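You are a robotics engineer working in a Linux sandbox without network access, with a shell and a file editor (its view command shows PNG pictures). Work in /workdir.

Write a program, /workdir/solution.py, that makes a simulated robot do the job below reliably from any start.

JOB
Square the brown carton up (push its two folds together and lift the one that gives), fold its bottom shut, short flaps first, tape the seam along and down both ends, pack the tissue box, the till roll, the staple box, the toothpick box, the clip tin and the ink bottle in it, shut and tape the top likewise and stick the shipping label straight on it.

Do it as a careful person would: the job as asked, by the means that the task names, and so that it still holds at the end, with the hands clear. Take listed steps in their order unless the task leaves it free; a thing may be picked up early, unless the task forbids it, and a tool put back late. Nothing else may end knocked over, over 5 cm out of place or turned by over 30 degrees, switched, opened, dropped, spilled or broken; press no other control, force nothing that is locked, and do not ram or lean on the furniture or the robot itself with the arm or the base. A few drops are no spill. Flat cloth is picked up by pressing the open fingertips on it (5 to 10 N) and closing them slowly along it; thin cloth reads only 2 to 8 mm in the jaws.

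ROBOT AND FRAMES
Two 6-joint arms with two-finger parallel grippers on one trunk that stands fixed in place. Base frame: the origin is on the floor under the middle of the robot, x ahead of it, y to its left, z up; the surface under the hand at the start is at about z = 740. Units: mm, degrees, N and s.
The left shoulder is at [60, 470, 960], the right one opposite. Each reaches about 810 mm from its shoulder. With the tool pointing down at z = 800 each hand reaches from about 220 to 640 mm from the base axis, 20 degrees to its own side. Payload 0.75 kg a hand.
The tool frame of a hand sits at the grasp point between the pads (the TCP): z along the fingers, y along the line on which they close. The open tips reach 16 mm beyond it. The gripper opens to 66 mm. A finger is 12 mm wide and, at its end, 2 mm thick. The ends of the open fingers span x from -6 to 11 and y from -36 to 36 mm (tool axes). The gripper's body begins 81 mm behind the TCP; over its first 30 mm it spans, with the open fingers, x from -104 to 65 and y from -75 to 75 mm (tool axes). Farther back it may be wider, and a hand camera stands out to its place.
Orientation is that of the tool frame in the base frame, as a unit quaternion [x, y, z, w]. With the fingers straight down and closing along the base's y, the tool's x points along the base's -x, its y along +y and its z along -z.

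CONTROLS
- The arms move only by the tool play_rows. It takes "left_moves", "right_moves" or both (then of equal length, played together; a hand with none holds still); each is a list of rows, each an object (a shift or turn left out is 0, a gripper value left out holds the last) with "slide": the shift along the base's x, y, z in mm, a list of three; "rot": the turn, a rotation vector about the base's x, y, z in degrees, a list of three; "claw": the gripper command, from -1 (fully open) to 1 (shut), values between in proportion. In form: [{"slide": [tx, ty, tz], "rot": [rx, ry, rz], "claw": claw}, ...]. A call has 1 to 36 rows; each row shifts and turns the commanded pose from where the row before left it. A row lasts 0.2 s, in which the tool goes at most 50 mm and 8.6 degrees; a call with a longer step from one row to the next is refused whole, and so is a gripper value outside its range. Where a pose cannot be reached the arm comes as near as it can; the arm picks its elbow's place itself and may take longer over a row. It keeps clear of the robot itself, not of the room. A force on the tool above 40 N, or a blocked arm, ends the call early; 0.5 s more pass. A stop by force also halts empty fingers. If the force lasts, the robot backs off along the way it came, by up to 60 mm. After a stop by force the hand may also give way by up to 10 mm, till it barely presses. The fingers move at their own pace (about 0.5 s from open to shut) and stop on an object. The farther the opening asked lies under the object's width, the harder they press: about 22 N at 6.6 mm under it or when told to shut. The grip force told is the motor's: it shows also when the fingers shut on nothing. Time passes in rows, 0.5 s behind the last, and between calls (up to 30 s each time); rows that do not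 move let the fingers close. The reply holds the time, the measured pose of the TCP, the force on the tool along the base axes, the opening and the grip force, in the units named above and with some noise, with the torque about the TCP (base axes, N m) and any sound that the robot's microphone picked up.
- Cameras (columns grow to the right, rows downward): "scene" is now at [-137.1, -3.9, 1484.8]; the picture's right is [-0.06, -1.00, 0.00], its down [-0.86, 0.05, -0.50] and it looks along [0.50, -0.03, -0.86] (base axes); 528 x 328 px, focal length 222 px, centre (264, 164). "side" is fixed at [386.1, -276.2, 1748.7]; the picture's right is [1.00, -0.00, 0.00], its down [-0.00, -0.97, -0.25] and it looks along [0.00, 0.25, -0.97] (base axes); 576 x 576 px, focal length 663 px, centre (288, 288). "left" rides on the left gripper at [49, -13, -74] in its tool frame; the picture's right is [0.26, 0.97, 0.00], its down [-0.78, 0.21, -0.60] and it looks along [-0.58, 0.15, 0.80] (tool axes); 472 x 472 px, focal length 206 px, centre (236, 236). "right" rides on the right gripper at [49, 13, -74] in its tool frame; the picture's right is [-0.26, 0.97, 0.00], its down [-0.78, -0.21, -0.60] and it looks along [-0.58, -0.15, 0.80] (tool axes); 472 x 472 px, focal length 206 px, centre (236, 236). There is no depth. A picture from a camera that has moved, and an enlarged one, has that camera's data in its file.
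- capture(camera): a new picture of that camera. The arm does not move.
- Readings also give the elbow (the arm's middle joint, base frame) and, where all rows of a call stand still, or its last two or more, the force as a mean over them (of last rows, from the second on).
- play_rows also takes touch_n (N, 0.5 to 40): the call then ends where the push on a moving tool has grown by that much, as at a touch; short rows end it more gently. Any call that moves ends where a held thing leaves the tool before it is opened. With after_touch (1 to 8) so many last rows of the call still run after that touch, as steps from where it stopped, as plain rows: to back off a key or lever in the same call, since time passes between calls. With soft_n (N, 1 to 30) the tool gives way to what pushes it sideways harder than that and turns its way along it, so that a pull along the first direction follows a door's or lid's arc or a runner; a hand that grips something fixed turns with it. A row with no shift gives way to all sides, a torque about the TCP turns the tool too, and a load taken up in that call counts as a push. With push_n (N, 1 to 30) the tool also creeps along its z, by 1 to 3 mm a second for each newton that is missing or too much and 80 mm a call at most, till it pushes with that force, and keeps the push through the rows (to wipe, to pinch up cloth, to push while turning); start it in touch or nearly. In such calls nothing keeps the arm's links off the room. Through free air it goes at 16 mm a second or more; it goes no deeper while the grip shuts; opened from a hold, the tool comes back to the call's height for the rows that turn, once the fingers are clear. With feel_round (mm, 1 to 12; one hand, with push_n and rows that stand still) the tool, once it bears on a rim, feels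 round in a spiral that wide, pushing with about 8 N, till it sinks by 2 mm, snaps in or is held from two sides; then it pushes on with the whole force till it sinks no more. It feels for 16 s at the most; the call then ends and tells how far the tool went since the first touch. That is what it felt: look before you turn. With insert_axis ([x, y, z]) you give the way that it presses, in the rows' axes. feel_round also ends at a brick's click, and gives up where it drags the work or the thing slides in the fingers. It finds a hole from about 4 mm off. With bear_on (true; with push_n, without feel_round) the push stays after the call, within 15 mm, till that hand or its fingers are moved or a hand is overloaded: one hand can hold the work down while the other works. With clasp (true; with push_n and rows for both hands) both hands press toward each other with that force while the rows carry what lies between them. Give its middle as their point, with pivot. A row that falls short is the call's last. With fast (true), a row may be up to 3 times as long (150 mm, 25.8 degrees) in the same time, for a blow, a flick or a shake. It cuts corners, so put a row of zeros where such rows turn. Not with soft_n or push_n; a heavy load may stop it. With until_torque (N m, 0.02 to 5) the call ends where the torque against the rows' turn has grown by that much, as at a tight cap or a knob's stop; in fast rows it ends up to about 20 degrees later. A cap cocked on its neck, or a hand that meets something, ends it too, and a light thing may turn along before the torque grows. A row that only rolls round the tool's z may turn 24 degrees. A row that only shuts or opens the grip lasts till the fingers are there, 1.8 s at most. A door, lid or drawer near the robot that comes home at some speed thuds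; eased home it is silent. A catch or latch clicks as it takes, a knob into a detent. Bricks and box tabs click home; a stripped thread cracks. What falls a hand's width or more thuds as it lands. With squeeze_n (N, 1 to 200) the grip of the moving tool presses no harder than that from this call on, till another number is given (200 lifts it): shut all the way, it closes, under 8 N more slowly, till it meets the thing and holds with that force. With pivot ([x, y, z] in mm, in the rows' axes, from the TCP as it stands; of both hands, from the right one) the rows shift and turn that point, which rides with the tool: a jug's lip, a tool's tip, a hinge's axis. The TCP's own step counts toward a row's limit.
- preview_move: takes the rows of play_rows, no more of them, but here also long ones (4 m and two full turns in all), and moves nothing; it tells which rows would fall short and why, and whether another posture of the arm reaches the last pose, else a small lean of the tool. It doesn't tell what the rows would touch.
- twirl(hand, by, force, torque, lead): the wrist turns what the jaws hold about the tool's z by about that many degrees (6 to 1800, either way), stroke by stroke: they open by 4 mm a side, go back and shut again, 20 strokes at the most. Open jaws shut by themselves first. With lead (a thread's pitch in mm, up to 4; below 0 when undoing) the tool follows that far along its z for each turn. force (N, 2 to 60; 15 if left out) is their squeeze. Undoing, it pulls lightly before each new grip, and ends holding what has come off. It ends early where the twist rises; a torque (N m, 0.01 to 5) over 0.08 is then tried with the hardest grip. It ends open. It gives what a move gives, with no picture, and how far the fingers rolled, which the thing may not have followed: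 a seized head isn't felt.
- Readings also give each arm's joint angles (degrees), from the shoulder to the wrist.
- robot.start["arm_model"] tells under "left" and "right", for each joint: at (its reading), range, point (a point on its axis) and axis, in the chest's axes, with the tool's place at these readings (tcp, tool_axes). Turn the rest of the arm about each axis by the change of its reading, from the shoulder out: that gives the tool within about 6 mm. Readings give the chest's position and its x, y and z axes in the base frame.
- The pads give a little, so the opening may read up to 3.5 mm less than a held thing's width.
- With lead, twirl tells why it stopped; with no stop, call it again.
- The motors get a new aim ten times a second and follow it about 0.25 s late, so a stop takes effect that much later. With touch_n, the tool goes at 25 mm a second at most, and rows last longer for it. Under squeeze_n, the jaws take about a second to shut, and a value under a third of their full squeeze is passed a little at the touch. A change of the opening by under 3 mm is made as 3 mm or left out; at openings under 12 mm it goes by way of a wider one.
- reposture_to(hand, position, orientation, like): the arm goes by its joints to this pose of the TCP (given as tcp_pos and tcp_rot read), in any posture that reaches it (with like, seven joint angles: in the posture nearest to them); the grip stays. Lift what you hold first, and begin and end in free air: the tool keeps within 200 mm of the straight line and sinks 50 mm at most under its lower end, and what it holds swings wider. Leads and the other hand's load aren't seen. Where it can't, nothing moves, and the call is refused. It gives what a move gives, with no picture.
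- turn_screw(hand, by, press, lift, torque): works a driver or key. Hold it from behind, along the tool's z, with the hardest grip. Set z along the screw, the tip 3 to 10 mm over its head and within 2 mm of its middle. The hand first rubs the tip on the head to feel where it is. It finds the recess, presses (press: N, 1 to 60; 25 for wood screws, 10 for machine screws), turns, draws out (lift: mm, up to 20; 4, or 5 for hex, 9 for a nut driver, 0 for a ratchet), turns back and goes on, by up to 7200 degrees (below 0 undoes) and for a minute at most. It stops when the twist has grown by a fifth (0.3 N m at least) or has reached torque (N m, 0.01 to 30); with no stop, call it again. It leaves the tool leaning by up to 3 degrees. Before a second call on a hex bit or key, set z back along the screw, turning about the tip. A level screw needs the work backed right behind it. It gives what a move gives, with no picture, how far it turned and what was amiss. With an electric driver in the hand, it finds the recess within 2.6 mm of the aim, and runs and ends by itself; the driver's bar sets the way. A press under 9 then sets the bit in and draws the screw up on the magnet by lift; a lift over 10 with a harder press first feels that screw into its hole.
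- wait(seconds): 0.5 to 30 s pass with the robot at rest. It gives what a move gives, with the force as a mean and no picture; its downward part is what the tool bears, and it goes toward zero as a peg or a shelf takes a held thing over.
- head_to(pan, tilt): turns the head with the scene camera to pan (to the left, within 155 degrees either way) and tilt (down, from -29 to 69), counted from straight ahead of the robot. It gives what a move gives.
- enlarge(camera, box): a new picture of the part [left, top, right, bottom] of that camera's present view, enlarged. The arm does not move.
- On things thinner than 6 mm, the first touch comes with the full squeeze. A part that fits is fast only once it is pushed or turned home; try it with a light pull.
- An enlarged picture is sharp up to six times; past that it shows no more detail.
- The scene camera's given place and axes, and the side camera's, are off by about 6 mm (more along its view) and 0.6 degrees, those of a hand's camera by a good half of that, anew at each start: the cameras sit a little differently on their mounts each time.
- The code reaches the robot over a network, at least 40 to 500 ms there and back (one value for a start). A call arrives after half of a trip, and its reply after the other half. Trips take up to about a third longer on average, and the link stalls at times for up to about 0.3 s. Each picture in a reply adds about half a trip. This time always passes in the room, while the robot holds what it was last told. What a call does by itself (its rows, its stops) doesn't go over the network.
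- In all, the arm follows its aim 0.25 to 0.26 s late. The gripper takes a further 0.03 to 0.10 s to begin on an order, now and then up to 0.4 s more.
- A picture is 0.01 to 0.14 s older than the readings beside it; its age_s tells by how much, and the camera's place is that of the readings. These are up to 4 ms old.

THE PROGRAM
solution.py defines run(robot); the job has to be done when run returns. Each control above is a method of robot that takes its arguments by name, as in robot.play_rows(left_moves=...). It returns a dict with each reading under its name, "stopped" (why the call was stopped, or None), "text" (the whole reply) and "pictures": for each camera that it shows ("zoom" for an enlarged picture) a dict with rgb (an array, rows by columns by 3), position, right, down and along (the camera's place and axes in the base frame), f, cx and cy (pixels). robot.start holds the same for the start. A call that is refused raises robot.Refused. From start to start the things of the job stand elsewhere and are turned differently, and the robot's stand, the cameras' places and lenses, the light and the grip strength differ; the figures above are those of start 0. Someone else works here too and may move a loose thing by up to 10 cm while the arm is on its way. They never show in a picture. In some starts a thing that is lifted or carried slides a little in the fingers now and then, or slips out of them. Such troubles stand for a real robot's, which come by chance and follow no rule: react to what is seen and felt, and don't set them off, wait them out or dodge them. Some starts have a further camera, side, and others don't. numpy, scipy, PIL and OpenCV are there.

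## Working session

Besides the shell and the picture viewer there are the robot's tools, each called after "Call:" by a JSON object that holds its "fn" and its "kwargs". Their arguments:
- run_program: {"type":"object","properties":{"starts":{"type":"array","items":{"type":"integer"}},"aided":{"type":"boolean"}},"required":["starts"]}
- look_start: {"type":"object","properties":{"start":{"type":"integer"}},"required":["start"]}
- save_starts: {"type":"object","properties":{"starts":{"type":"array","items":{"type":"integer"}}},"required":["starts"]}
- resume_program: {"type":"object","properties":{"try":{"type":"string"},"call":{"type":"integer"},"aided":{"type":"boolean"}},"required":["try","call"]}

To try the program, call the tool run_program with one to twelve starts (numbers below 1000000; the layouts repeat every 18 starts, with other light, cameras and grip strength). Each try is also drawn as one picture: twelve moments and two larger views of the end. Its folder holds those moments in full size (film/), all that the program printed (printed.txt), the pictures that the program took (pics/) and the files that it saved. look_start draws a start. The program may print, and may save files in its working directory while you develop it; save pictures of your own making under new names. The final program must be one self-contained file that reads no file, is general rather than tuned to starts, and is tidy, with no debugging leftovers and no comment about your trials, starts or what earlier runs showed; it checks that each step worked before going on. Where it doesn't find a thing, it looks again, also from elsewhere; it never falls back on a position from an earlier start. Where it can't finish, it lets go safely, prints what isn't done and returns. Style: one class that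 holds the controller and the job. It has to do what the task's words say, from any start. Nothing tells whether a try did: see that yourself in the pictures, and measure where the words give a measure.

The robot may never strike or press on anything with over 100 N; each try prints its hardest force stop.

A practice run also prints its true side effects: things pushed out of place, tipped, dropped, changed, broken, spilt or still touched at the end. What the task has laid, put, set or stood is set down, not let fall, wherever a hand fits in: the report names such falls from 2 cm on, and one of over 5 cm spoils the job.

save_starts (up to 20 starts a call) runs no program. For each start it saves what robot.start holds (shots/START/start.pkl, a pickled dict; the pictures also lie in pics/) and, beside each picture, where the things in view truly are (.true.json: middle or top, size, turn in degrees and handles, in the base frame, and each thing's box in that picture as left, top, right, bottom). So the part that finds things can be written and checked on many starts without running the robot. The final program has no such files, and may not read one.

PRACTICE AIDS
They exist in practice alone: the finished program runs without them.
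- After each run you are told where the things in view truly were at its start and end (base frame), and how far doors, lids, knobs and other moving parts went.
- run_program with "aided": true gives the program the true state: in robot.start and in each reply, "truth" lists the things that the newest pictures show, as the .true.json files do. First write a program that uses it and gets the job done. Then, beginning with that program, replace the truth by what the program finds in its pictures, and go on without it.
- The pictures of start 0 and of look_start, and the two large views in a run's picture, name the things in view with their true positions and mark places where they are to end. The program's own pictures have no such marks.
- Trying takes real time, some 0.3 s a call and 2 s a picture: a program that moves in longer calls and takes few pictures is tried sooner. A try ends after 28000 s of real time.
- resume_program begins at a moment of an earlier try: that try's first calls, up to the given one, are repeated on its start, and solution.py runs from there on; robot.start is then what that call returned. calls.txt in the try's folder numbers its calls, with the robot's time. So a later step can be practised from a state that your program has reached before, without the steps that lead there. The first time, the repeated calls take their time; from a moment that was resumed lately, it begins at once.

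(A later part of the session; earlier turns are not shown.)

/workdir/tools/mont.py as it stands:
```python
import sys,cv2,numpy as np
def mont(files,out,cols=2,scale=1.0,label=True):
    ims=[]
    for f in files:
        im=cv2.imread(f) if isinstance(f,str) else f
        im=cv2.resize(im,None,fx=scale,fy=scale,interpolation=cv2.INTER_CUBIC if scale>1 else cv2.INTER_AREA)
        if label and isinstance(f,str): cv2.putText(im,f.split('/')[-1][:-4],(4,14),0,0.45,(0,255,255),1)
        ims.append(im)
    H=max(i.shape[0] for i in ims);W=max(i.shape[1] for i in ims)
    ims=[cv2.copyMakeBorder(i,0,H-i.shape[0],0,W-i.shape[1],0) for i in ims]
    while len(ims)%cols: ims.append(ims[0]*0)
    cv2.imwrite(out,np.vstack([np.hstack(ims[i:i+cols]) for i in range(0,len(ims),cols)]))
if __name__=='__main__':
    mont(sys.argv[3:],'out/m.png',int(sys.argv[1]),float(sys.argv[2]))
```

```bash
cd /workdir && cat src/8_pack.py src/dev.py; cat b.sh v.sh; ls; ls runs | tail -20
```

```text
    # ---- turning the carton over and packing it ----

    def lay_down(self):
        """Clasps the carton's ends and rolls it onto its back wall; the left fingertips are the pivot."""
        box, frames, paths = self.box, [], {}
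        for roll, lift in ((0, 0), (0, 18), *((roll, 22) for roll in range(15, 91, 15)), (90, 0)):
            middle = box.middle + np.maximum(0, (420, self.gun[1] + 322, 0) - box.middle) * roll / 90
            frames.append((vec(*middle[:2], TABLE + 131 * cos(roll) + 84 * sin(roll) + lift), box.R @ Rx(-roll)))
        for h, opening, rolls in (("left", 0, (0, -20)), ("right", 48, (-6, 4))):
            out, ways = side(h) * X, []
            for roll, lean in product(rolls, (78, 84)):
                R = Rx(roll) @ leaning(-out, lean, -side(h) * Y)
                poses = [tip_at(middle + B @ (out * (LONG + BOARD + 1) + (0, -45, 10)), (B if opening else box.R) @ R)
                         for middle, B in frames]
                poses = [backed(poses[0], 20), *poses, backed(poses[-1], 20)]
                ways.append((-lean, poses, poses))
            del self.things["carton"]
            paths[h] = self.choose(h, "clasp the carton", ways, opening=opening)
            self.expect(*box.upper)
            self.go(h, paths[h][0], opening)
        self.settle(*HANDS, within=2)
        self.follow({h: paths[h][1:2] for h in HANDS}, step=6)
        self.push = {h: -side(h) * box.R[:, 0] * 8 for h in HANDS}
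        self.stay(*HANDS)
        self.follow({h: paths[h][2:-1] for h in HANDS}, step=10, swing=4, hold=1)
        self.ease()
        self.follow({h: paths[h][-1:] for h in HANDS}, step=8)
        self.box = Box(frames[-1][0], box.R @ Rx(90), lower=(90,) * 4)
        self.expect(0, 0, 0, 0)
        self.park(*HANDS)

    def grasps(self, name, place, slew=0):
        """A thing's place with each yaw at which the jaws can take it, or slew it round a little, and the cost of that."""
        if is_round(name):
            return [(0, place + (0, 0, spin, 0)) for spin in range(0, 360, 20)]
        return [(abs(off) * 2, place + (0, 0, spin + off, 0)) for spin in (0, 180) for off in {-slew, 0, slew}]

    def carry(self, h, name, ends, tilts, rise, slew=0):
        """Takes one of the goods to one of some places, each (cost, place); tells whether it got there."""
        good, jaws = GOODS[name], min(66, GOODS[name].width + 26)
        shape, ways = self.things.pop(name), []
        where = dict(want=14, least=3, touching=("table", "goods board"))
        for tilt in tilts:
            takes = [(cost, [take, moved(take, 85 * Z)], (place, take))
                     for cost, place in self.grasps(name, self.goods[name], slew) for take in [taking(name, *place, tilt)]]
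            puts = [(cost, [moved(put, rise), put], (place, put)) for cost, place in ends for put in [taking(name, *place, tilt)]]
            a, take = self.rate(h, takes, opening=jaws, **where)
            b, put = self.rate(h, puts if take else [], opening=good.width + 9, **where)
            ways.append((a + b + abs(tilt) / 5, take, put))
        self.things[name] = shape
        cost, *way = min(ways, key=lambda way: way[0])
        if cost == np.inf:
            raise NoWay(f"the {h} hand finds no way to carry the {name}")
        (start, take), (end, put) = way
        self.go(h, moved(take, 60 * Z), jaws)
        self.move(h, *moved(take, 26 * Z), step=15)
        self.settle(h)
        self.move(h, *take, step=9)
        self.settle(h, within=2.5)
        arrived = abs(self.grip(h, 0, squeeze_n=10) + 1 - good.width) < 5
        if arrived:
            del self.things[name]
            self.held[h] = carried(good_balls(name, *start), -take[0] @ take[1], take[1].T)
            self.move(h, *moved(take, 85 * Z), step=15)
            self.go(h, moved(put, rise))
            self.settle(h, within=3)
            self.move(h, *moved(put, 22 * Z), step=15)
            self.settle(h)
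            self.move(h, *put, step=6)
            self.goods[name], self.things[name], self.held[h] = end, good_blocks(name, *end), np.zeros((0, 4))
        self.grip(h, good.width + 9 if arrived else jaws, squeeze_n=200)
        self.shift(h, rise if arrived else 60 * Z, step=15)
        return arrived

    def pass_on(self, name):
        """The left hand sets one of the goods down beside the carton, where the right hand reaches it."""
        good, spots = GOODS[name], []
        for along, across in product(range(-170, -261, -15), range(-150, 61, 30)):
            x, y, _ = self.on_top(along, across)
            if x > self.edge + 60 and self.floor_room([(0, 0)], (x, y, 0), name) > good.size[0] / 2 + 15:
                for yaw in range(0, 360, 20):
                    qs = [self.inverse("right", *taking(name, x, y, yaw, TABLE + up, STOWING_TILT)) for up in (0, 85)]
                    if min(map(slack, qs)) > 4:
                        room = self.room("right", qs, 66, ("table", name)).min()
                        spots.append((max(0, 25 - room) ** 2 / 5 + max(0, 20 - slack(qs[0])), vec(x, y, yaw, TABLE)))
        if is_round(name):
            spots = {tuple(spot[:2]): (cost, spot) for cost, spot in sorted(spots, key=lambda c: -c[0])}.values()
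        ends = [(cost, end) for cost, spot in spots if cost < 80 for _, end in self.grasps(name, spot)]
        return self.carry("left", name, ends, (-25, -12, 0, 15, 30, 40, 48), 70 * Z, 0.7 * (66 - good.width))

    def swivel(self, name):
        """Pushes one end of a box that lies across the left arm's reach, so that it turns."""
        (x, y, yaw, foot), (a, b, c), ways = self.goods[name], GOODS[name].size, []
        across = abs(wrap(yaw - heading(vec(x, y, 0) - shoulder("left")), 180)) > 58 and not is_round(name)
        for spin, end, tilt in product((90, -90), (1, -1), (30, 38, 46)) if across else ():
            C, R = Rz(yaw + spin), Rz(yaw + spin + 20 * end) @ leaning(X, tilt, Y)
            poses = [tip_at(vec(x, y, foot + c - 13) + C @ (ahead - b / 2, end * (a / 2 - 8), up), R)
                     for ahead, up in ((-16, 60), (-16, 0), (24, 0), (10, 60))]
            ways.append((tilt / 5, poses + [taking(name, x, y, yaw + spin + 30 * end, foot, 44)], (poses, end)))
        poses, end = self.choose("left", f"turn the {name}", ways, least=3, opening=0, touching=(name, "goods board", "table"))
        self.go("left", poses[0], 0)
        self.settle("left")
        self.follow({"left": poses[1:]}, step=6)
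        self.goods[name] = vec(x, y, yaw - 45 * end, foot)

    def stow(self, name):
        (along, across, yaw), on = GOODS[name].berth, GOODS[name].on
        foot = TABLE + 2 * BOARD + (GOODS[on].size[2] if on else 0)
        berth = vec(*self.on_top(along, across)[:2], heading(self.box.R[:, 0]) + yaw, foot)
        if self.carry("right", name, [(0, berth)], [STOWING_TILT], Z * (TABLE + 205 - foot)):
            self.packed.append(name)

    def pack_next(self):
        """Stows the next of the goods, or else does what brings that nearer."""
        name, *later = (name for name in GOODS if name not in self.packed)
        later.sort(key=lambda other: norm((self.goods[other] - self.goods[name])[:2]))
        steps = [(self.stow, name), (self.pass_on, name), (self.swivel, name)]
        for step, thing in steps + [(self.pass_on, other) for other in later]:
            with suppress(NoWay):
                return step(thing)
        raise Trouble(f"no hand reaches the {name}")

    def pack(self):
        for _ in range(30):
            self.park(*HANDS)
            self.find_box()
            self.find_goods()
            if len(self.packed) == len(GOODS):
                return
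            self.pack_next()
        raise Trouble("the goods do not stay in the fingers")


import builtins, pickle, base64, json, traceback, zlib
np.set_printoptions(precision=1,suppress=True,linewidth=200)
_log=open('log.txt','w')
def print(*a,**k): builtins.print(*a,file=_log,flush=True,**k)
A=vec
I=lambda v:np.round(v).astype(int)
def pack_view(v): return (np.clip(v.rgb+.5,0,255).astype(np.uint8),)+tuple(v[1:])
EDGE=[230,260,230,245,320,240,255,290,260,245,240,270,280,260,235,245,300,240]
LAY=[(420,-77),(485,-79),(441,-155),(462,-31),(518,-66),(490,-182),(452,-121),(503,-135),(492,-126),(449,-75),(480,-128),(516,-139),(506,-128),(510,-205),(451,-81),(455,-93),(538,-184),(493,-114)]
SIDES=('front','right','back','left')
def true_box(truth,near):
    T={t['name'][13:]:t for t in truth if t['name'].startswith('brown carton')}
    now=lambda n,d=0:T.get(n,{}).get('now',d)
    cs=[now(n,None) for n in('left wall','right wall')]+[180-now('back wall') if 'back wall' in T else None]; cs=[c for c in cs if c is not None]
    corner=np.mean(cs) if cs else 90.
    fl=min(near.lower)>80; up,lo=(tuple(now(f'{k} {e} flap',d) for k in SIDES) for e,d in(('bottom',90*(fl or min(near.upper)>80)),('top',90*(fl and min(near.upper)>80))))
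    names=[n for k in SIDES for n in((k+' wall' if k!='front' else ''),k+' bottom flap',k+' top flap')]
    def res(x,R0):
        R=turn(x[3:6])@R0; P=panels(Box(x[:3],R,x[6],up,lo)); o=[[(x[6]-corner)*(3 if cs else .01)]]
        for i,n in enumerate(names):
            if n in T:
                o.append(P[i][1]-T[n]['centre'])
                if 'axis' in T[n]: o.append(60*np.cross(P[i][0][:,0 if i%3 else 2],T[n]['axis']))
        return np.concatenate(o)
    f,R0=min(((least_squares(res,np.r_[near.middle,0,0,0,corner],args=(near.R@M,)),near.R@M) for M in(np.eye(3),Rx(180),Ry(180),Rz(180))),key=lambda c:c[0].cost)
    x=f.x; R=turn(x[3:6])@R0; c=x[6]; sw=lambda a,o:tuple(a[i] for i in o)
    bs=[Box(x[:3],R,c,up,lo),Box(x[:3],R@Rz(180),c,sw(up,(2,3,0,1)),sw(lo,(2,3,0,1))),Box(x[:3],R@Rx(180),180-c,sw(lo,(2,1,0,3)),sw(up,(2,1,0,3))),Box(x[:3],R@Ry(180),180-c,sw(lo,(0,3,2,1)),sw(up,(0,3,2,1)))]
    return min(bs,key=lambda b:norm(turn_of(b.R@near.R.T)))
class Dev(Packer):
    n=0
    def __init__(s,robot,state=None):
        s.reply=robot.start; s.known={}
        if state:
            s.robot=robot; s.__dict__.update(pickle.loads(zlib.decompress(base64.b64decode(state))))
            s.things.pop('red tape gun',0); s.__dict__.setdefault('gun_home',s.gun); s.__dict__.setdefault('goods',{}); s.__dict__.setdefault('packed',[])
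            s.__dict__.setdefault('gains',{'scene':A(1.04,.96,1),'left':A(.99,.97,1.04),'right':A(1,.96,1.05)})
            for a,b in(('gun','tape gun'),('tape gun board','gun board'),('label feeder','label')):
                if a in s.things: s.things[b]=s.things.pop(a)
            s.things.pop('shipping label',0); s.__dict__.setdefault('label',A(577,174,0))
            if len(s.__dict__.get('grasp',''))==3: s.grasp=holding_gun(np.zeros(3),np.eye(3),*s.grasp)
            if 'box' in s.__dict__: s.box=Box(*s.box)
            if 'wide' in s.__dict__: s.wide=View(*s.wide)
            if 'left_tcp_pos' in robot.start: s.last=robot.start
        else: super().__init__(robot)
        for t in robot.start.get('truth',[]): s.known[t['name']]=t
    def call(s,name,**k):
        r=super().call(name,**k); s.n+=1; s.reply=r
        if r.get('stopped'): print(f'   [{s.n}] STOP',r['stopped'][:110])
        if r.get('heard') and not s.rolling: print(f'   [{s.n}] HEARD',r['heard'])
        for l in r.get('text','').split('\n'):
            if 'out of reach' in l: print(f'   [{s.n}]',l[:170])
        for t in r.get('truth',[]): s.known[t['name']]=t
        return r
    def save(s,tag=''):
        open(f'ck_{s.n}.pkl','wb').write(s.state()); print('CHECKPOINT',s.n,tag,'t=%.0f'%s.last['clock'])
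    def dump(s,tag,**d):
        d={k:pack_view(v) if isinstance(v,View) else v for k,v in d.items()}
        pickle.dump(d|{'truth':s.reply.get('truth'),'known':s.known,'q':{h:s.joints(h) for h in HANDS},'open':{h:s.opening(h) for h in HANDS}},open(f'd_{s.n:04d}_{tag}.pkl','wb'))
    def need(s,name):
        for c in('scene','left','right','side'):
            if any(t['name']==name for t in s.reply.get('truth',[])): return True
            try: s.call('capture',camera=c)
            except Exception: pass
    def thing(s,name): return s.known.get(name)
    def cs(s):
        T={t['name']:t for t in s.reply.get('truth',[])}; o=''
        for n in('brown carton','brown carton inside'):
            if n in T: t=T[n]; o+=f"{n[13:15]}{I(t.get('centre',t.get('top')))} yaw={t['yaw']:.0f} tilt={t.get('tilt')} "; break
        for n,t in sorted(T.items()):
            if 'now' in t and abs(t['now']-90)>2.5 and abs(t['now'])>2.5: o+=''.join(w[0].upper() if i==0 else w[0] for i,w in enumerate(n.split()[2:4]))+f"={t['now']:.0f} "
        print('      ',o)
    def ts(s,name):
        t=[t for t in s.reply.get('truth',[]) if t['name']==name]; print('      ',t and {k:v for k,v in t[0].items() if k not in('box','size')})
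    def true_grip(s):
        t=[t for t in s.reply.get('truth',[]) if t['name']=='red tape gun']
        if not t: return None
        p,R=s.pose('right'); c,h=(A(*t[0]['centre'])-p)@R,(A(*t[0]['handles'][0])-p)@R; d=c-h
        a=np.degrees(np.arctan2(-d[0],d[2])); w=np.degrees(np.arcsin(d[1]/norm(d)))-10
        return a,w,h+3.6*unit(d*(1,0,1)),t[0]
    def fresh(s,name): return next((t for t in s.reply.get('truth',[]) if t['name']==name),None)
    def locate(s,name,view,*a,**k):
        r=super().locate(name,view,*a,**k); s.q=r[0]; s.tries+=1; Dev.view=view; return r
    tries=0; q=0; frame=None
    def qs(s): o=f'q={s.q:.2f}'+(f'x{s.tries}' if s.tries>1 else ''); s.tries=0; return o
    def state(s):
        d={k:v for k,v in s.__dict__.items() if k not in('robot','reply')}|{'last':{k:v for k,v in s.last.items() if k not in('pictures','truth','text')}}
        if 'box' in d: d['box']=tuple(s.box)
        if 'wide' in d: d['wide']=(None,)+tuple(s.wide[1:])
        return zlib.compress(pickle.dumps(d))
    def keep(s,tag,st,*a): pickle.dump({'view':pack_view(Dev.view),'state':st,'args':a,'truth':s.reply.get('truth')},open(f'v_{s.n:04d}_{tag}.pkl','wb'))
    def seek(s,name,near,*a):
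        st=s.state()
        try: p=super().seek(name,near,*a)
        finally: s.keep('seek',st,name)
        t=s.fresh({'label':'shipping label','tape gun':'red tape gun'}.get(name,name)); d=norm((p-near[:3])[:2]); q=s.qs()
        if d>3 or 'x' in q: print(f'[{s.n}]',name,I(p),q,'moved %.0f'%d,t and f"err {I(wrap(p-A(*t['centre'][:2],t['yaw']),180))} z {t['foot_top_z'][0]:.0f} tilt {t['tilt']}" or '')
        return p
    def find_box(s,*a):
        st,was=s.state(),s.box
        try: super().find_box(*a)
        finally: s.keep('box',st,*map(tuple,a))
        b=s.box; e=''
        if s.fresh('brown carton') or s.fresh('brown carton back wall'):
            t=true_box(s.reply['truth'],b); s.frame=(t.middle,t.R); e=f'err {I(measures(b)-measures(t))} dz {b.middle[2]-t.middle[2]:.0f}'
        d=I(measures(b)-measures(was))[:4]; q=s.qs()
        if abs(d).max()>1 or 'x' in q or s.q<.5: print(f'[{s.n}] box','L' if lies(b) else 'U',I(measures(b)),q,'off',d,e)
    def rel(s):
        G=s.pose('right')[1]@s.grasp[1].T; pin=s.grasp[0]+3*s.grasp[1][:,2]-GRIP; a=-heading(s.grasp[1][::2,2]); o=f"at {I((s.tip('right')-s.on_top(0,0))@s.box.R)} lean {np.degrees(np.arcsin(G[2,1])):.0f} a={a:.0f} pin {I(pin)} wag {I(turn_of(s.grasp[1]@holding_gun(0*Z,np.eye(3),a)[1].T)[::2])} {s.qs()}"
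        t=s.fresh('red tape gun')
        if t and s.frame: o+=f" TRUE {I((A(*t['centre'])+G@ROLLER-s.frame[0])@s.frame[1]-54*Z)}"
        return o
    rolling=False
    def find_grasp(s):
        st=s.state()
        try: super().find_grasp()
        finally: s.keep('held',st)
        if not s.rolling: print(f'[{s.n}] grasp',s.rel())
    def roll(s,*a):
        s.rolling=True; o=super().roll(*a); s.rolling=False; print(f'[{s.n}]',*a,s.rel(),'st',I(s.steer),o if o!='None' else ''); return o
    def peek(s,c,P,mm):
        if c=='scene': return s.zoom(A(*P),mm)
        cam=s.mounted(c,View(None,0,0,205.5,A(235.5,235.5))) if c in HANDS else view_of(s.call('capture',camera=c)['pictures'][c])
        size=2*cam.centre+1; half=size*min(.5,cam.f*mm/max(1,(P-cam.p)@cam.R[:,2])/size[1]); at=np.clip(project(cam,A(*P)),half,size-half)
        s.call('enlarge',camera=c,box=[int(b) for b in(*(at-half),*(at+half))])
    def feltf(s,h):
        q=s.joints(h); cmd=inverse(h,*s.aim[h],q-s.zero[h])
        d=cmd+s.zero[h]+sag(h,q)-q-wind_up(h,q,*s.load[h])
        J=np.column_stack([wind_up(h,q,e,s.point[h]) for e in np.eye(3)])
        return np.linalg.lstsq(J/JOINT_FRICTION[:,None],d/JOINT_FRICTION,rcond=None)[0]
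    def show(s,tag='',hs=HANDS,C=np.eye(3)):
        o=f'[{s.n}] {tag}'
        for h in hs:
            p,R=s.pose(h); gp,gR=s.goal[h]
            try: f=I(s.feltf(h)@C)
            except Exception: f=None
            o+=f' | {h[0]} e={I((p+R@s.point[h]-gp-gR@s.point[h])@C)} r={norm(turn_of(R@gR.T)):.0f} f={f} op={s.opening(h):.0f}'
        print(o)
    def adjust(s,place,sightings):
        0 and s.dump('cal',place=place,mount=dict(s.mount),sightings=[(c,q,pack_view(v),(r[0][1:],r[1])) for c,q,v,r in sightings])
        super().adjust(place,sightings); print('views',len(sightings),'flat',s.flat)
    def squeeze(s,place,*a):
        super().squeeze(place,*a)
        if a[0] in(135,): s.show(f'th={a[0]} span={s.span():.0f}',C=Rz(place[2]))
    def prise_open(s,k):
        r=super().prise_open(k); print('prise',k,r); return r
    verbose=False
    def grip(s,h,o,**k):
        r=super().grip(h,o,**k)
        if o==0: print(f'[{s.n}] grip',h,r,s.last[h+'_gripper_force'])
        return r
    def follow(s,paths,*a,**k):
        r=super().follow(paths,*a,**k)
        if s.verbose: s.show(hs=list(paths),C=s.box.R); s.cs()
        return r
def checkpointed(*names):
    for nm in names:
        def f(s,*a,_f=getattr(Dev,nm),_n=nm,**k): s.save(_n); return _f(s,*a,**k)
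        setattr(Dev,nm,f)
def verbose(*names):
    for nm in names:
        def f(s,*a,_f=getattr(Dev,nm),**k):
            Dev.verbose=True
            try: return _f(s,*a,**k)
            finally: Dev.verbose=False
        setattr(Dev,nm,f)
def after(name,f):
    g=getattr(Dev,name)
    def w(s,*a,**k): r=g(s,*a,**k); f(s); return r
    setattr(Dev,name,w)
def stepwise(look=None):
    f=Dev.follow
    def g(s,paths,*a,**k):
        for i in range(len(next(iter(paths.values())))):
            r=f(s,{h:p[i:i+1] for h,p in paths.items()},*a,**k)
            if look: look(s)
            if r: return r
    Dev.follow=g
#!/bin/bash
# b.sh exp.py [checkpoint.pkl]
cd /workdir; cat src/[0-9]*.py src/dev.py > solution.py
if [ -n "$2" ]; then echo "STATE='$(base64 -w0 $2)'" >> solution.py; else echo "STATE=None" >> solution.py; fi
cat $1 >> solution.py
cat >> solution.py <<'EOT'
_run=run
def run(robot):
    try: _run(robot)
    except Exception as e:
        print('CRASH',repr(e),[(f.name,f.lineno) for f in traceback.extract_tb(e.__traceback__)][2:])
    robot.head_to(pan=120,tilt=-20)
EOT
python3 -m py_compile solution.py
#!/bin/bash
# v.sh n cols scale : log + last n pics of the newest run
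cd /workdir; R=$(ls -d runs/* | tail -1); echo $R; cut -c1-230 $R/log.txt | tail -${4:-70}
python3 tools/mont.py ${2:-3} ${3:-1} $(ls $R/pics/*${5:-zoom}.png | sort -V | tail -${1:-3})
__pycache__
b.sh
dry.sh
e.py
kin.py
lib0.py
old
out
pics
runs
shots
solution.py
src
start0
tools
v.sh
081_start10
082_start10
083_start10
084_start10
085_start10
086_start10
087_start10
088_start10
089_start10
090_start10
091_start10
092_start10
093_start10
094_start10
095_start10
096_start10
097_start10
098_start10
099_start10
100_start10
```

```bash
cd /workdir; cat e.py; ls tools; cat tools/L.py; cat tools/lay.py; cat dry.sh
```

```text
def run(robot):
    b=Dev(robot,STATE); b.find_box(); b.find_grasp(); checkpointed('end_tape'); b.tape_seam(); b.leave_seam('left'); b.save(); b.put_gun_back(); b.park(*HANDS); b.find_box(); b.save('taped')
L.py
berth.py
cal1.py
cal2.py
cal3.py
cal4.py
gunfit.py
k.py
kin.py
lay.py
mont.py
ov.py
t3.py
top.py
u.py
import glob,pickle,json,sys,os,time
sys.path.insert(0,'/workdir/tools')
from mont import mont
_src=''.join(open(f).read() for f in sorted(glob.glob('/workdir/src/[0-9]*.py')))
open('/workdir/out/lib.py','w').write(_src)
exec(compile(_src,'/workdir/out/lib.py','exec'))
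np.set_printoptions(precision=1,suppress=True,linewidth=200)
A=vec
def bgr(v): return np.ascontiguousarray(np.clip(v.rgb if hasattr(v,'rgb') else v,0,255).astype(np.uint8)[:,:,::-1])
def dots(im,uv,col=(0,255,0),r=1):
    for q in np.reshape(uv,(-1,2)):
        if abs(q).max()<5000: cv2.circle(im,(int(round(q[0]*8)),int(round(q[1]*8))),int(r*8),col,-1,cv2.LINE_AA,3)
    return im
def V(t): return View(t[0].astype(np.float32),*t[1:])
def load(f): return pickle.load(open(f,'rb'))
def draw(im,view,solids,col=(0,255,0),clutter=((),()),step=5,k=1):
    m,n,o=seen_edges(view,solids,step,clutter); return dots(im,(project(view,placed(solids,m))+.5)*k-.5,col,.7)
def big(v,k): return cv2.resize(bgr(v),None,fx=k,fy=k,interpolation=cv2.INTER_CUBIC)
def tag(im,t): cv2.putText(im,str(t),(3,15),0,.5,(0,255,255)); return im
exec(open('/workdir/tools/L.py').read())
EDGE=[230,260,230,245,320,240,255,290,260,245,240,270,280,260,235,245,300,240]
def truth(n):
    for f in sorted(glob.glob('/workdir/runs/*/d_*_gun.pkl')):
        if int(f.split('start')[1].split('/')[0])%18==n: return pickle.load(open(f,'rb'))['known']
HAVE=sorted({int(f.split('start')[1].split('/')[0])%18 for f in glob.glob('/workdir/runs/*/d_*_gun.pkl')})
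class Dry(Packer):
    def __init__(s,n):
        class R: start=pickle.load(open(f'/workdir/shots/{n}/start.pkl','rb'))
        s.dry=False; super().__init__(R); s.dry=True; s.known=K=truth(n); s.jaw={h:66 for h in HANDS}; s.log=[]; s.no=n
        for h in HANDS: s.posture[h]=PARK.copy(); s.goal[h]=s.forward(h,PARK)
        t=K['brown carton inside']; s.flat=A(*(t['top']+Rz(t['yaw'])[:,1]*45)[:2],t['yaw']); s.edge=EDGE[n]
        m=A(*s.flat[:2],0)+Rz(s.flat[2])[:,0]*80; s.things['sheet']=[standing(m[0]+330,m[1],0,(200,600,400))]
        for nm,t in K.items():
            if 'size' in t and 'centre' in t and 'carton' not in nm and nm!='red tape gun': s.things[nm]=[(Rz(t['yaw']),A(*t['centre']),A(*t['size'])/2)]
        for g in('till roll','clip tin','ink bottle'): t=K[g]; s.things[g]=round_thing(*t['centre'][:2],t['size'][0]/2,t['size'][2],748)
        t=K['red tape gun']; G,C=A(*t['centre']),Rz(t['yaw']); s.gun=A(*G[:2],t['yaw'])
        s.things['gun']=[(C,G+C@A(-93,-17,0),A(65,11,20)),(C,G+C@A(125,-35,0),A(30,28,29))]+[(C@Rz(a),G+C@A(43,7.5,0),A(53,22,29)) for a in(0,45,90,135)]
    def joints(s,h): return s.posture[h] if s.dry else super().joints(h)
    def opening(s,h): return s.jaw[h]
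    def play(s,postures,jaws=None,hold=0,**o):
        s.jaw.update(jaws or {})
        for k in range(len(next(iter(postures.values())))):
            for h in postures: s.posture[h]=postures[h][k]
            s.log.append((dict(s.posture),dict(s.jaw),{h:s.balls(h) for h in HANDS}))
        for h in postures: s.goal[h]=s.forward(h,s.posture[h])
    def find_flat(s): s.things['carton']=flat_carton(*s.flat)
    def slide_flat(s,p): f=s.flat; super().slide_flat(p); s.note+=f' slide{np.round(s.flat-f)}'
    def span(s): return max(super().span(),371) if s.tip('right')[2]<760 else super().span()
    note=''
    def report(s,tag='',skip=('carton',*GOODS)):
        o=f'{s.no:2d} {tag}'
        for h in HANDS:
            qs=[l[0][h] for l in s.log]; k=int(np.argmin([min(margin(q),q[2]-24,abs(q[4])) for q in qs])); q=qs[k]
            B=[l[2][h] for l in s.log]
            c=min((gaps(np.vstack([x[(20 if nm=='table' else 0):] for x in B]),bs).min(),nm[:7]) for nm,bs in s.things.items() if nm not in skip)
            o+=f' | {h[0]} sl {min(margin(q),q[2]-24,abs(q[4])):3.0f}@{k}/{len(qs)} {np.round(q).astype(int)} q2max {max(q[2] for q in qs):.0f} cl {c[0]:3.0f} {c[1]:7s}'
        d=[]
        for l in s.log:
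            a,b=(l[2][h] for h in HANDS); d.append((cdist(a[:,:3],b[:,:3])-a[:,3:]-b[:,3]).min())
        print(' '.join(o.split()),f'arms {min(d):.0f}@{np.argmin(d)}',s.note); s.log=[]; s.note=''
    def find_box(s): s.things['carton']=panels(s.box)
    def grip(s,h,o,**k): super().grip(h,o); return max(o,2)
    def choose(s,h,what,ways,near=None,want=20.,least=0.,**where):
        ways=list(ways)
        try: return super().choose(h,what,ways,want=want,least=least,**where)
        except Trouble:
            if not ways: raise
            res=[]
            for i,(c,poses,key) in enumerate(ways):
                qs=[near]
                for p in poses: qs.append(s.inverse(h,*p,qs[-1]))
                sl=[slack(q) for q in qs[1:]]; res.append((sum(min(x,3) for x in sl),i,sl,qs[1:]))
            res=sorted(res,key=lambda r:-r[0])[:30]
            if min(res[0][2])>=2:
                rm,r=max(((s.room(h,r[3],**where),r) for r in res if min(r[2])>=2),key=lambda c:c[0].min()); B=s.balls(h,r[3][rm.argmin()],where.get('opening'))
                print('   way',r[1],'room',rm.astype(int),sorted((int(gaps(B,bs).min()),nm) for nm,bs in s.things.items())[:3])
            else: r=res[0]; print('   way',r[1],'slack',np.array(r[2]).astype(int),r[3][int(np.argmin(r[2]))])
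            raise
    def find_good(s,n):
        s.__dict__.setdefault('goods',{}); t=s.known[n]; s.goods.setdefault(n,A(*t['centre'][:2],t['yaw'],748)); s.width=GOODS[n].width
    width=2
    def grip(s,h,o,**k): super().grip(h,o); return max(o,s.width)
    def find_grasp(s): pass
    def find_gun(s): pass
    def packing(s): s.box=Box(A(*s.work_place((420,-400))[:2],792.25),Rz(-95),90,(0,0,0,0),(90,)*4); s.find_box()
    def find_goods(s):
        for n in GOODS: t=s.known[n]; s.goods.setdefault(n,A(*t['centre'][:2],t['yaw'],748)); s.things[n]=good_blocks(n,*s.goods[n])
    def carry(s,h,n,*a,**k): s.width=GOODS[n].width; r=super().carry(h,n,*a,**k); s.note+=f' {h[0]}:{n[:3]}'; return r
    def swivel(s,n): super().swivel(n); s.note+=f' SW:{n[:3]}'
    def top(s,best=(385,-168)):
        for n in GOODS: s.things.pop(n,0)
        s.gun_home=s.gun; p=s.work_place((420,-400)); s.box=Box(A(*s.work_place(best)[:2],792.25),Rz(-95),90,(0,0,0,0),(90,)*4); s.find_box(); s.note=f'{p[:2]} {s.box.middle[:2]}'
    def take_gun(s,a): s.width=22; r=super().take_gun(a); s.width=2; return r
#!/bin/bash
# dry.sh stmts... : Dry on all layouts, 2 procs
cd /workdir; L=$(python3 -c "
import glob
H=sorted({int(f.split('start')[1].split('/')[0])%18 for f in glob.glob('/workdir/runs/*/d_*_gun.pkl')})
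print(','.join(map(str,H[::2])),','.join(map(str,H[1::2])))")
export OMP_NUM_THREADS=1
python3 tools/t3.py ${L% *} "$@" > /tmp/o0 2>&1 & python3 tools/t3.py ${L#* } "$@" > /tmp/o1 2>&1; wait; cat /tmp/o0 /tmp/o1
```

```bash
cd /workdir && cut -c1-170 runs/100_start10/log.txt; cat tools/t3.py; tail -3 runs/100_start10/calls.txt | cut -c1-200; ls -la --time-style=full-iso runs/100_start10 | sed -n '4,8p'; ls -la --time-style=full-iso runs/099_start10 | sed -n '4,8p'
```

```text
[586] box U [ 385 -177  -97   89   88   89   91   87] q=0.63 off [ 3 -4 -1  0] err [ 3 -4 -1  0 -2 -1  1 -3] dz -0
[587] grasp at [313 133 -28] lean 0 a=-34 pin [-22   4  -2] wag [-2  0] q=0.65 TRUE [313 131 -26]
[589] grasp at [139  46  62] lean 12 a=-33 pin [-21   5  -2] wag [-2  0] q=0.66 TRUE [138  45  63]
[593] grasp at [-138   31   31] lean 12 a=-34 pin [-19   4  -6] wag [-1  0] q=0.64 TRUE [-139   31   32]
[598] grasp at [-140   -5  -50] lean 3 a=-34 pin [-19   4  -7] wag [-2 -1] q=0.62 TRUE [-141   -5  -50]
[600] -128 -44 3 0 0 at [-128   -3  -47] lean 3 a=-34 pin [-19   5  -6] wag [-2 -1] q=0.65 TRUE [-130   -2  -48] st [1 2 2] 
[602] -120.5 -44 3 3 0 at [-122    4  -47] lean 4 a=-34 pin [-20   5  -7] wag [-1 -5] q=0.67 TRUE [-123    4  -48] st [0 0 3] rip
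[604] -120.5 -44 3 3 0 at [-122    7  -38] lean 3 a=-33 pin [-21   6  -7] wag [-1 -5] q=0.69 TRUE [-123    7  -38] st [ 0 -2 -1] rip
[606] -120.5 -44 3 3 0 at [-122    6  -41] lean 3 a=-32 pin [-21   5  -7] wag [ 0 -6] q=0.70 TRUE [-123    5  -41] st [ 0 -3 -3] 
[608] -120.5 -24 3 3 0 at [-122    4  -25] lean 3 a=-31 pin [-21   6  -7] wag [ 0 -7] q=0.69 TRUE [-123    3  -25] st [ 0 -3 -3] 
[610] -120.5 -4 3 3 0 at [-117    4    0] lean 2 a=-31 pin [-21   5  -7] wag [ 0 -6] q=0.63 TRUE [-119    3    1] st [ 0 -4 -5] rip
[612] -124 -2 3 0 0 at [-121   -9  -11] lean 2 a=-31 pin [-22   4  -8] wag [-1 -3] q=0.67 TRUE [-123  -10  -11] st [2 0 0] rip
[614] -118 14 5 0 0 at [-112    0   10] lean 4 a=-31 pin [-23   5  -7] wag [-1 -2] q=0.65 TRUE [-113   -1   11] st [1 1 2] 
[616] -90 18 7 0 0 at [-89  -3  17] lean 7 a=-31 pin [-22   4  -7] wag [-1 -2] q=0.66 TRUE [-90  -4  17] st [1 3 3] 
[618] -89 12 8 0 3 at [-89  -4   9] lean 8 a=-31 pin [-22   5  -7] wag [-1 -2] q=0.69 TRUE [-91  -6  11] st [1 5 0] 
[620] -85 12 8 0 7 at [-89  -3   9] lean 9 a=-31 pin [-23   5  -7] wag [-1 -2] q=0.68 TRUE [-91  -5  10] st [4 8 0] 
[622] -70 12 8 0 7 at [-86  -3   9] lean 11 a=-30 pin [-23   5  -7] wag [-1 -3] q=0.70 TRUE [-88  -5  10] st [12 11  0] rip
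[624] -52 12 8 0 7 at [-91  -1   9] lean 16 a=-28 pin [-23   6  -6] wag [-1 -7] q=0.70 TRUE [-93  -2  10] st [15 15  0] rip
   [625] HEARD rip
[627] -27 12 8 0 7 at [-11  10   9] lean 7 a=-26 pin [-23   4  -4] wag [-1 -5] q=0.66 TRUE [-12   9  10] st [11 12  0] rip
[629] -2 12 8 0 7 at [3 9 9] lean 9 a=-25 pin [-23   5  -5] wag [ 0 -4] q=0.65 TRUE [ 2  7 10] st [10 10  0] rip
[631] 23 12 8 0 7 at [28  6  8] lean 8 a=-25 pin [-24   5  -5] wag [ 0 -3] q=0.65 TRUE [27  4 11] st [8 8 0] rip
[633] 48 12 8 0 7 at [51  3  8] lean 8 a=-23 pin [-24   3  -4] wag [-1 -2] q=0.63 TRUE [50  1 11] st [9 8 0] rip
[635] 73 12 8 0 7 at [73  2  9] lean 10 a=-23 pin [-24   4  -3] wag [ 0 -2] q=0.64 TRUE [72  0 10] st [9 7 0] rip
[637] 94 12 8 0 7 at [94  1  8] lean 9 a=-23 pin [-24   4  -3] wag [-1 -2] q=0.66 TRUE [93 -1 10] st [10  7  0] rip
CHECKPOINT 643 end_tape t=1180
[645] 96 14 8 0 0 at [106   2  11] lean 8 a=-22 pin [-24   3  -3] wag [-1 -2] q=0.64 TRUE [106  -1  13] st [5 7 2] 
[647] 106 26 25 0 0 at [108   6  26] lean 25 a=-22 pin [-24   5  -3] wag [-1 -1] q=0.68 TRUE [107   4  29] st [6 5 1] 
[649] 122 22 55 0 0 at [128  11  19] lean 55 a=-21 pin [-23   8  -4] wag [-1  0] q=0.60 TRUE [125   7  24] st [6 1 0] 
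[651] 136 6 74 0 0 at [136   0   7] lean 74 a=-22 pin [-21   8  -4] wag [-1  0] q=0.57 TRUE [132  -3  12] st [7 0 1] 
[653] 134 -14 80 0 0 at [134  -2 -13] lean 80 a=-22 pin [-21   7  -4] wag [-1  0] q=0.57 TRUE [132  -4  -8] st [7 0 1] 
[655] 120.5 -14 80 -1.5 0 at [120  -3 -10] lean 81 a=-22 pin [-22   7  -4] wag [ 0 -1] q=0.58 TRUE [118  -5  -6] st [0 2 1] 
[657] 120.5 -14 80 -4 0 at [120   3 -27] lean 76 a=-21 pin [-21   6  -4] wag [-2  3] q=0.57 TRUE [118   1 -23] st [0 2 0] rip
[659] 120.5 -25 80 -4 0 at [122   7 -37] lean 77 a=-20 pin [-20   6  -4] wag [-2  5] q=0.55 TRUE [119   4 -32] st [0 0 2] 
[661] 120.5 -36 80 -4 0 at [119   1 -36] lean 80 a=-21 pin [-21   6  -4] wag [-2  5] q=0.58 TRUE [117  -1 -32] st [ 0 -2  3] 
[663] 120.5 -47 80 -4 0 at [119  -2 -44] lean 80 a=-21 pin [-22   7  -4] wag [-2  4] q=0.56 TRUE [117  -4 -40] st [ 0 -1  2] rip
[665] 120.5 -47 65 -3 0 at [119   2 -49] lean 64 a=-20 pin [-22   7  -4] wag [-3  5] q=0.56 TRUE [116   0 -45] st [ 0 -1  1] 
[667] 120.5 -47 52 -3 0 at [121   6 -50] lean 51 a=-19 pin [-23   7  -4] wag [-2  6] q=0.61 TRUE [118   2 -45] st [ 0 -2  1] 
[669] 120.5 -47 45 -3 0 at [122   5 -47] lean 45 a=-19 pin [-23   6  -4] wag [-2  7] q=0.63 TRUE [120   1 -43] st [ 0 -4  0] 
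[671] 120.5 -47 38 -3 0 at [123   5 -45] lean 39 a=-19 pin [-23   4  -2] wag [-2  7] q=0.64 TRUE [121   2 -41] st [ 0 -7 -1] snap
CHECKPOINT 673  t=1228
[677] grasp at [324  77 -39] lean -0 a=22 pin [-27   4   5] wag [-1  0] q=0.63 TRUE [325  73 -37]
[686] tape gun [ 428 -473  -12] q=0.55 moved 7 err [-1 -2 -1] z 748 tilt 0
[689] box U [ 381 -172  -96   89   86   90   91   88] q=0.56 off [-4  6  1  0] err [ 3 -4 -1  0 -4  0  1 -2] dz -0
CHECKPOINT 689 taped t=1264
exec(open('/workdir/tools/lay.py').read())
for n in map(int,sys.argv[1].split(',')) if sys.argv[1]!='all' else HAVE:
    b=Dry(n); b.box=upright(*b.work_place(),76); b.find_box()
    for f in sys.argv[2:]:
        try: exec(f.lstrip('-'))
        except Trouble as e: print(n,f,e,b.note[:150]); break
        if b.log and f[0]!='-': b.report(f[:14])
        b.log=[]
688 1263.9 s play_rows
689 1264.2 s enlarge
690 1267.6 s head_to
-rw-r--r--   1 agent agent  14862 1970-01-01 00:00:00.000000000 +0000 calls.txt
-rw-r--r--   1 agent agent   6778 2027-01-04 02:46:41.419965710 +0000 ck_643.pkl
-rw-r--r--   1 agent agent   6733 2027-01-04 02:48:18.843553363 +0000 ck_673.pkl
-rw-r--r--   1 agent agent   6372 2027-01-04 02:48:56.580818484 +0000 ck_689.pkl
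drwxr-xr-x   2 agent agent   4096 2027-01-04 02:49:23.651749336 +0000 film
-rw-r--r--   1 agent agent  15277 1970-01-01 00:00:00.000000000 +0000 calls.txt
-rw-r--r--   1 agent agent   5980 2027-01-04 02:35:41.671303944 +0000 ck_691.pkl
-rw-r--r--   1 agent agent   6004 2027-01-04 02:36:03.187720079 +0000 ck_703.pkl
drwxr-xr-x   2 agent agent   4096 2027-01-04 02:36:29.975721058 +0000 film
-rw-r--r--   1 agent agent 633269 1970-01-01 00:00:00.000000000 +0000 film.png
```

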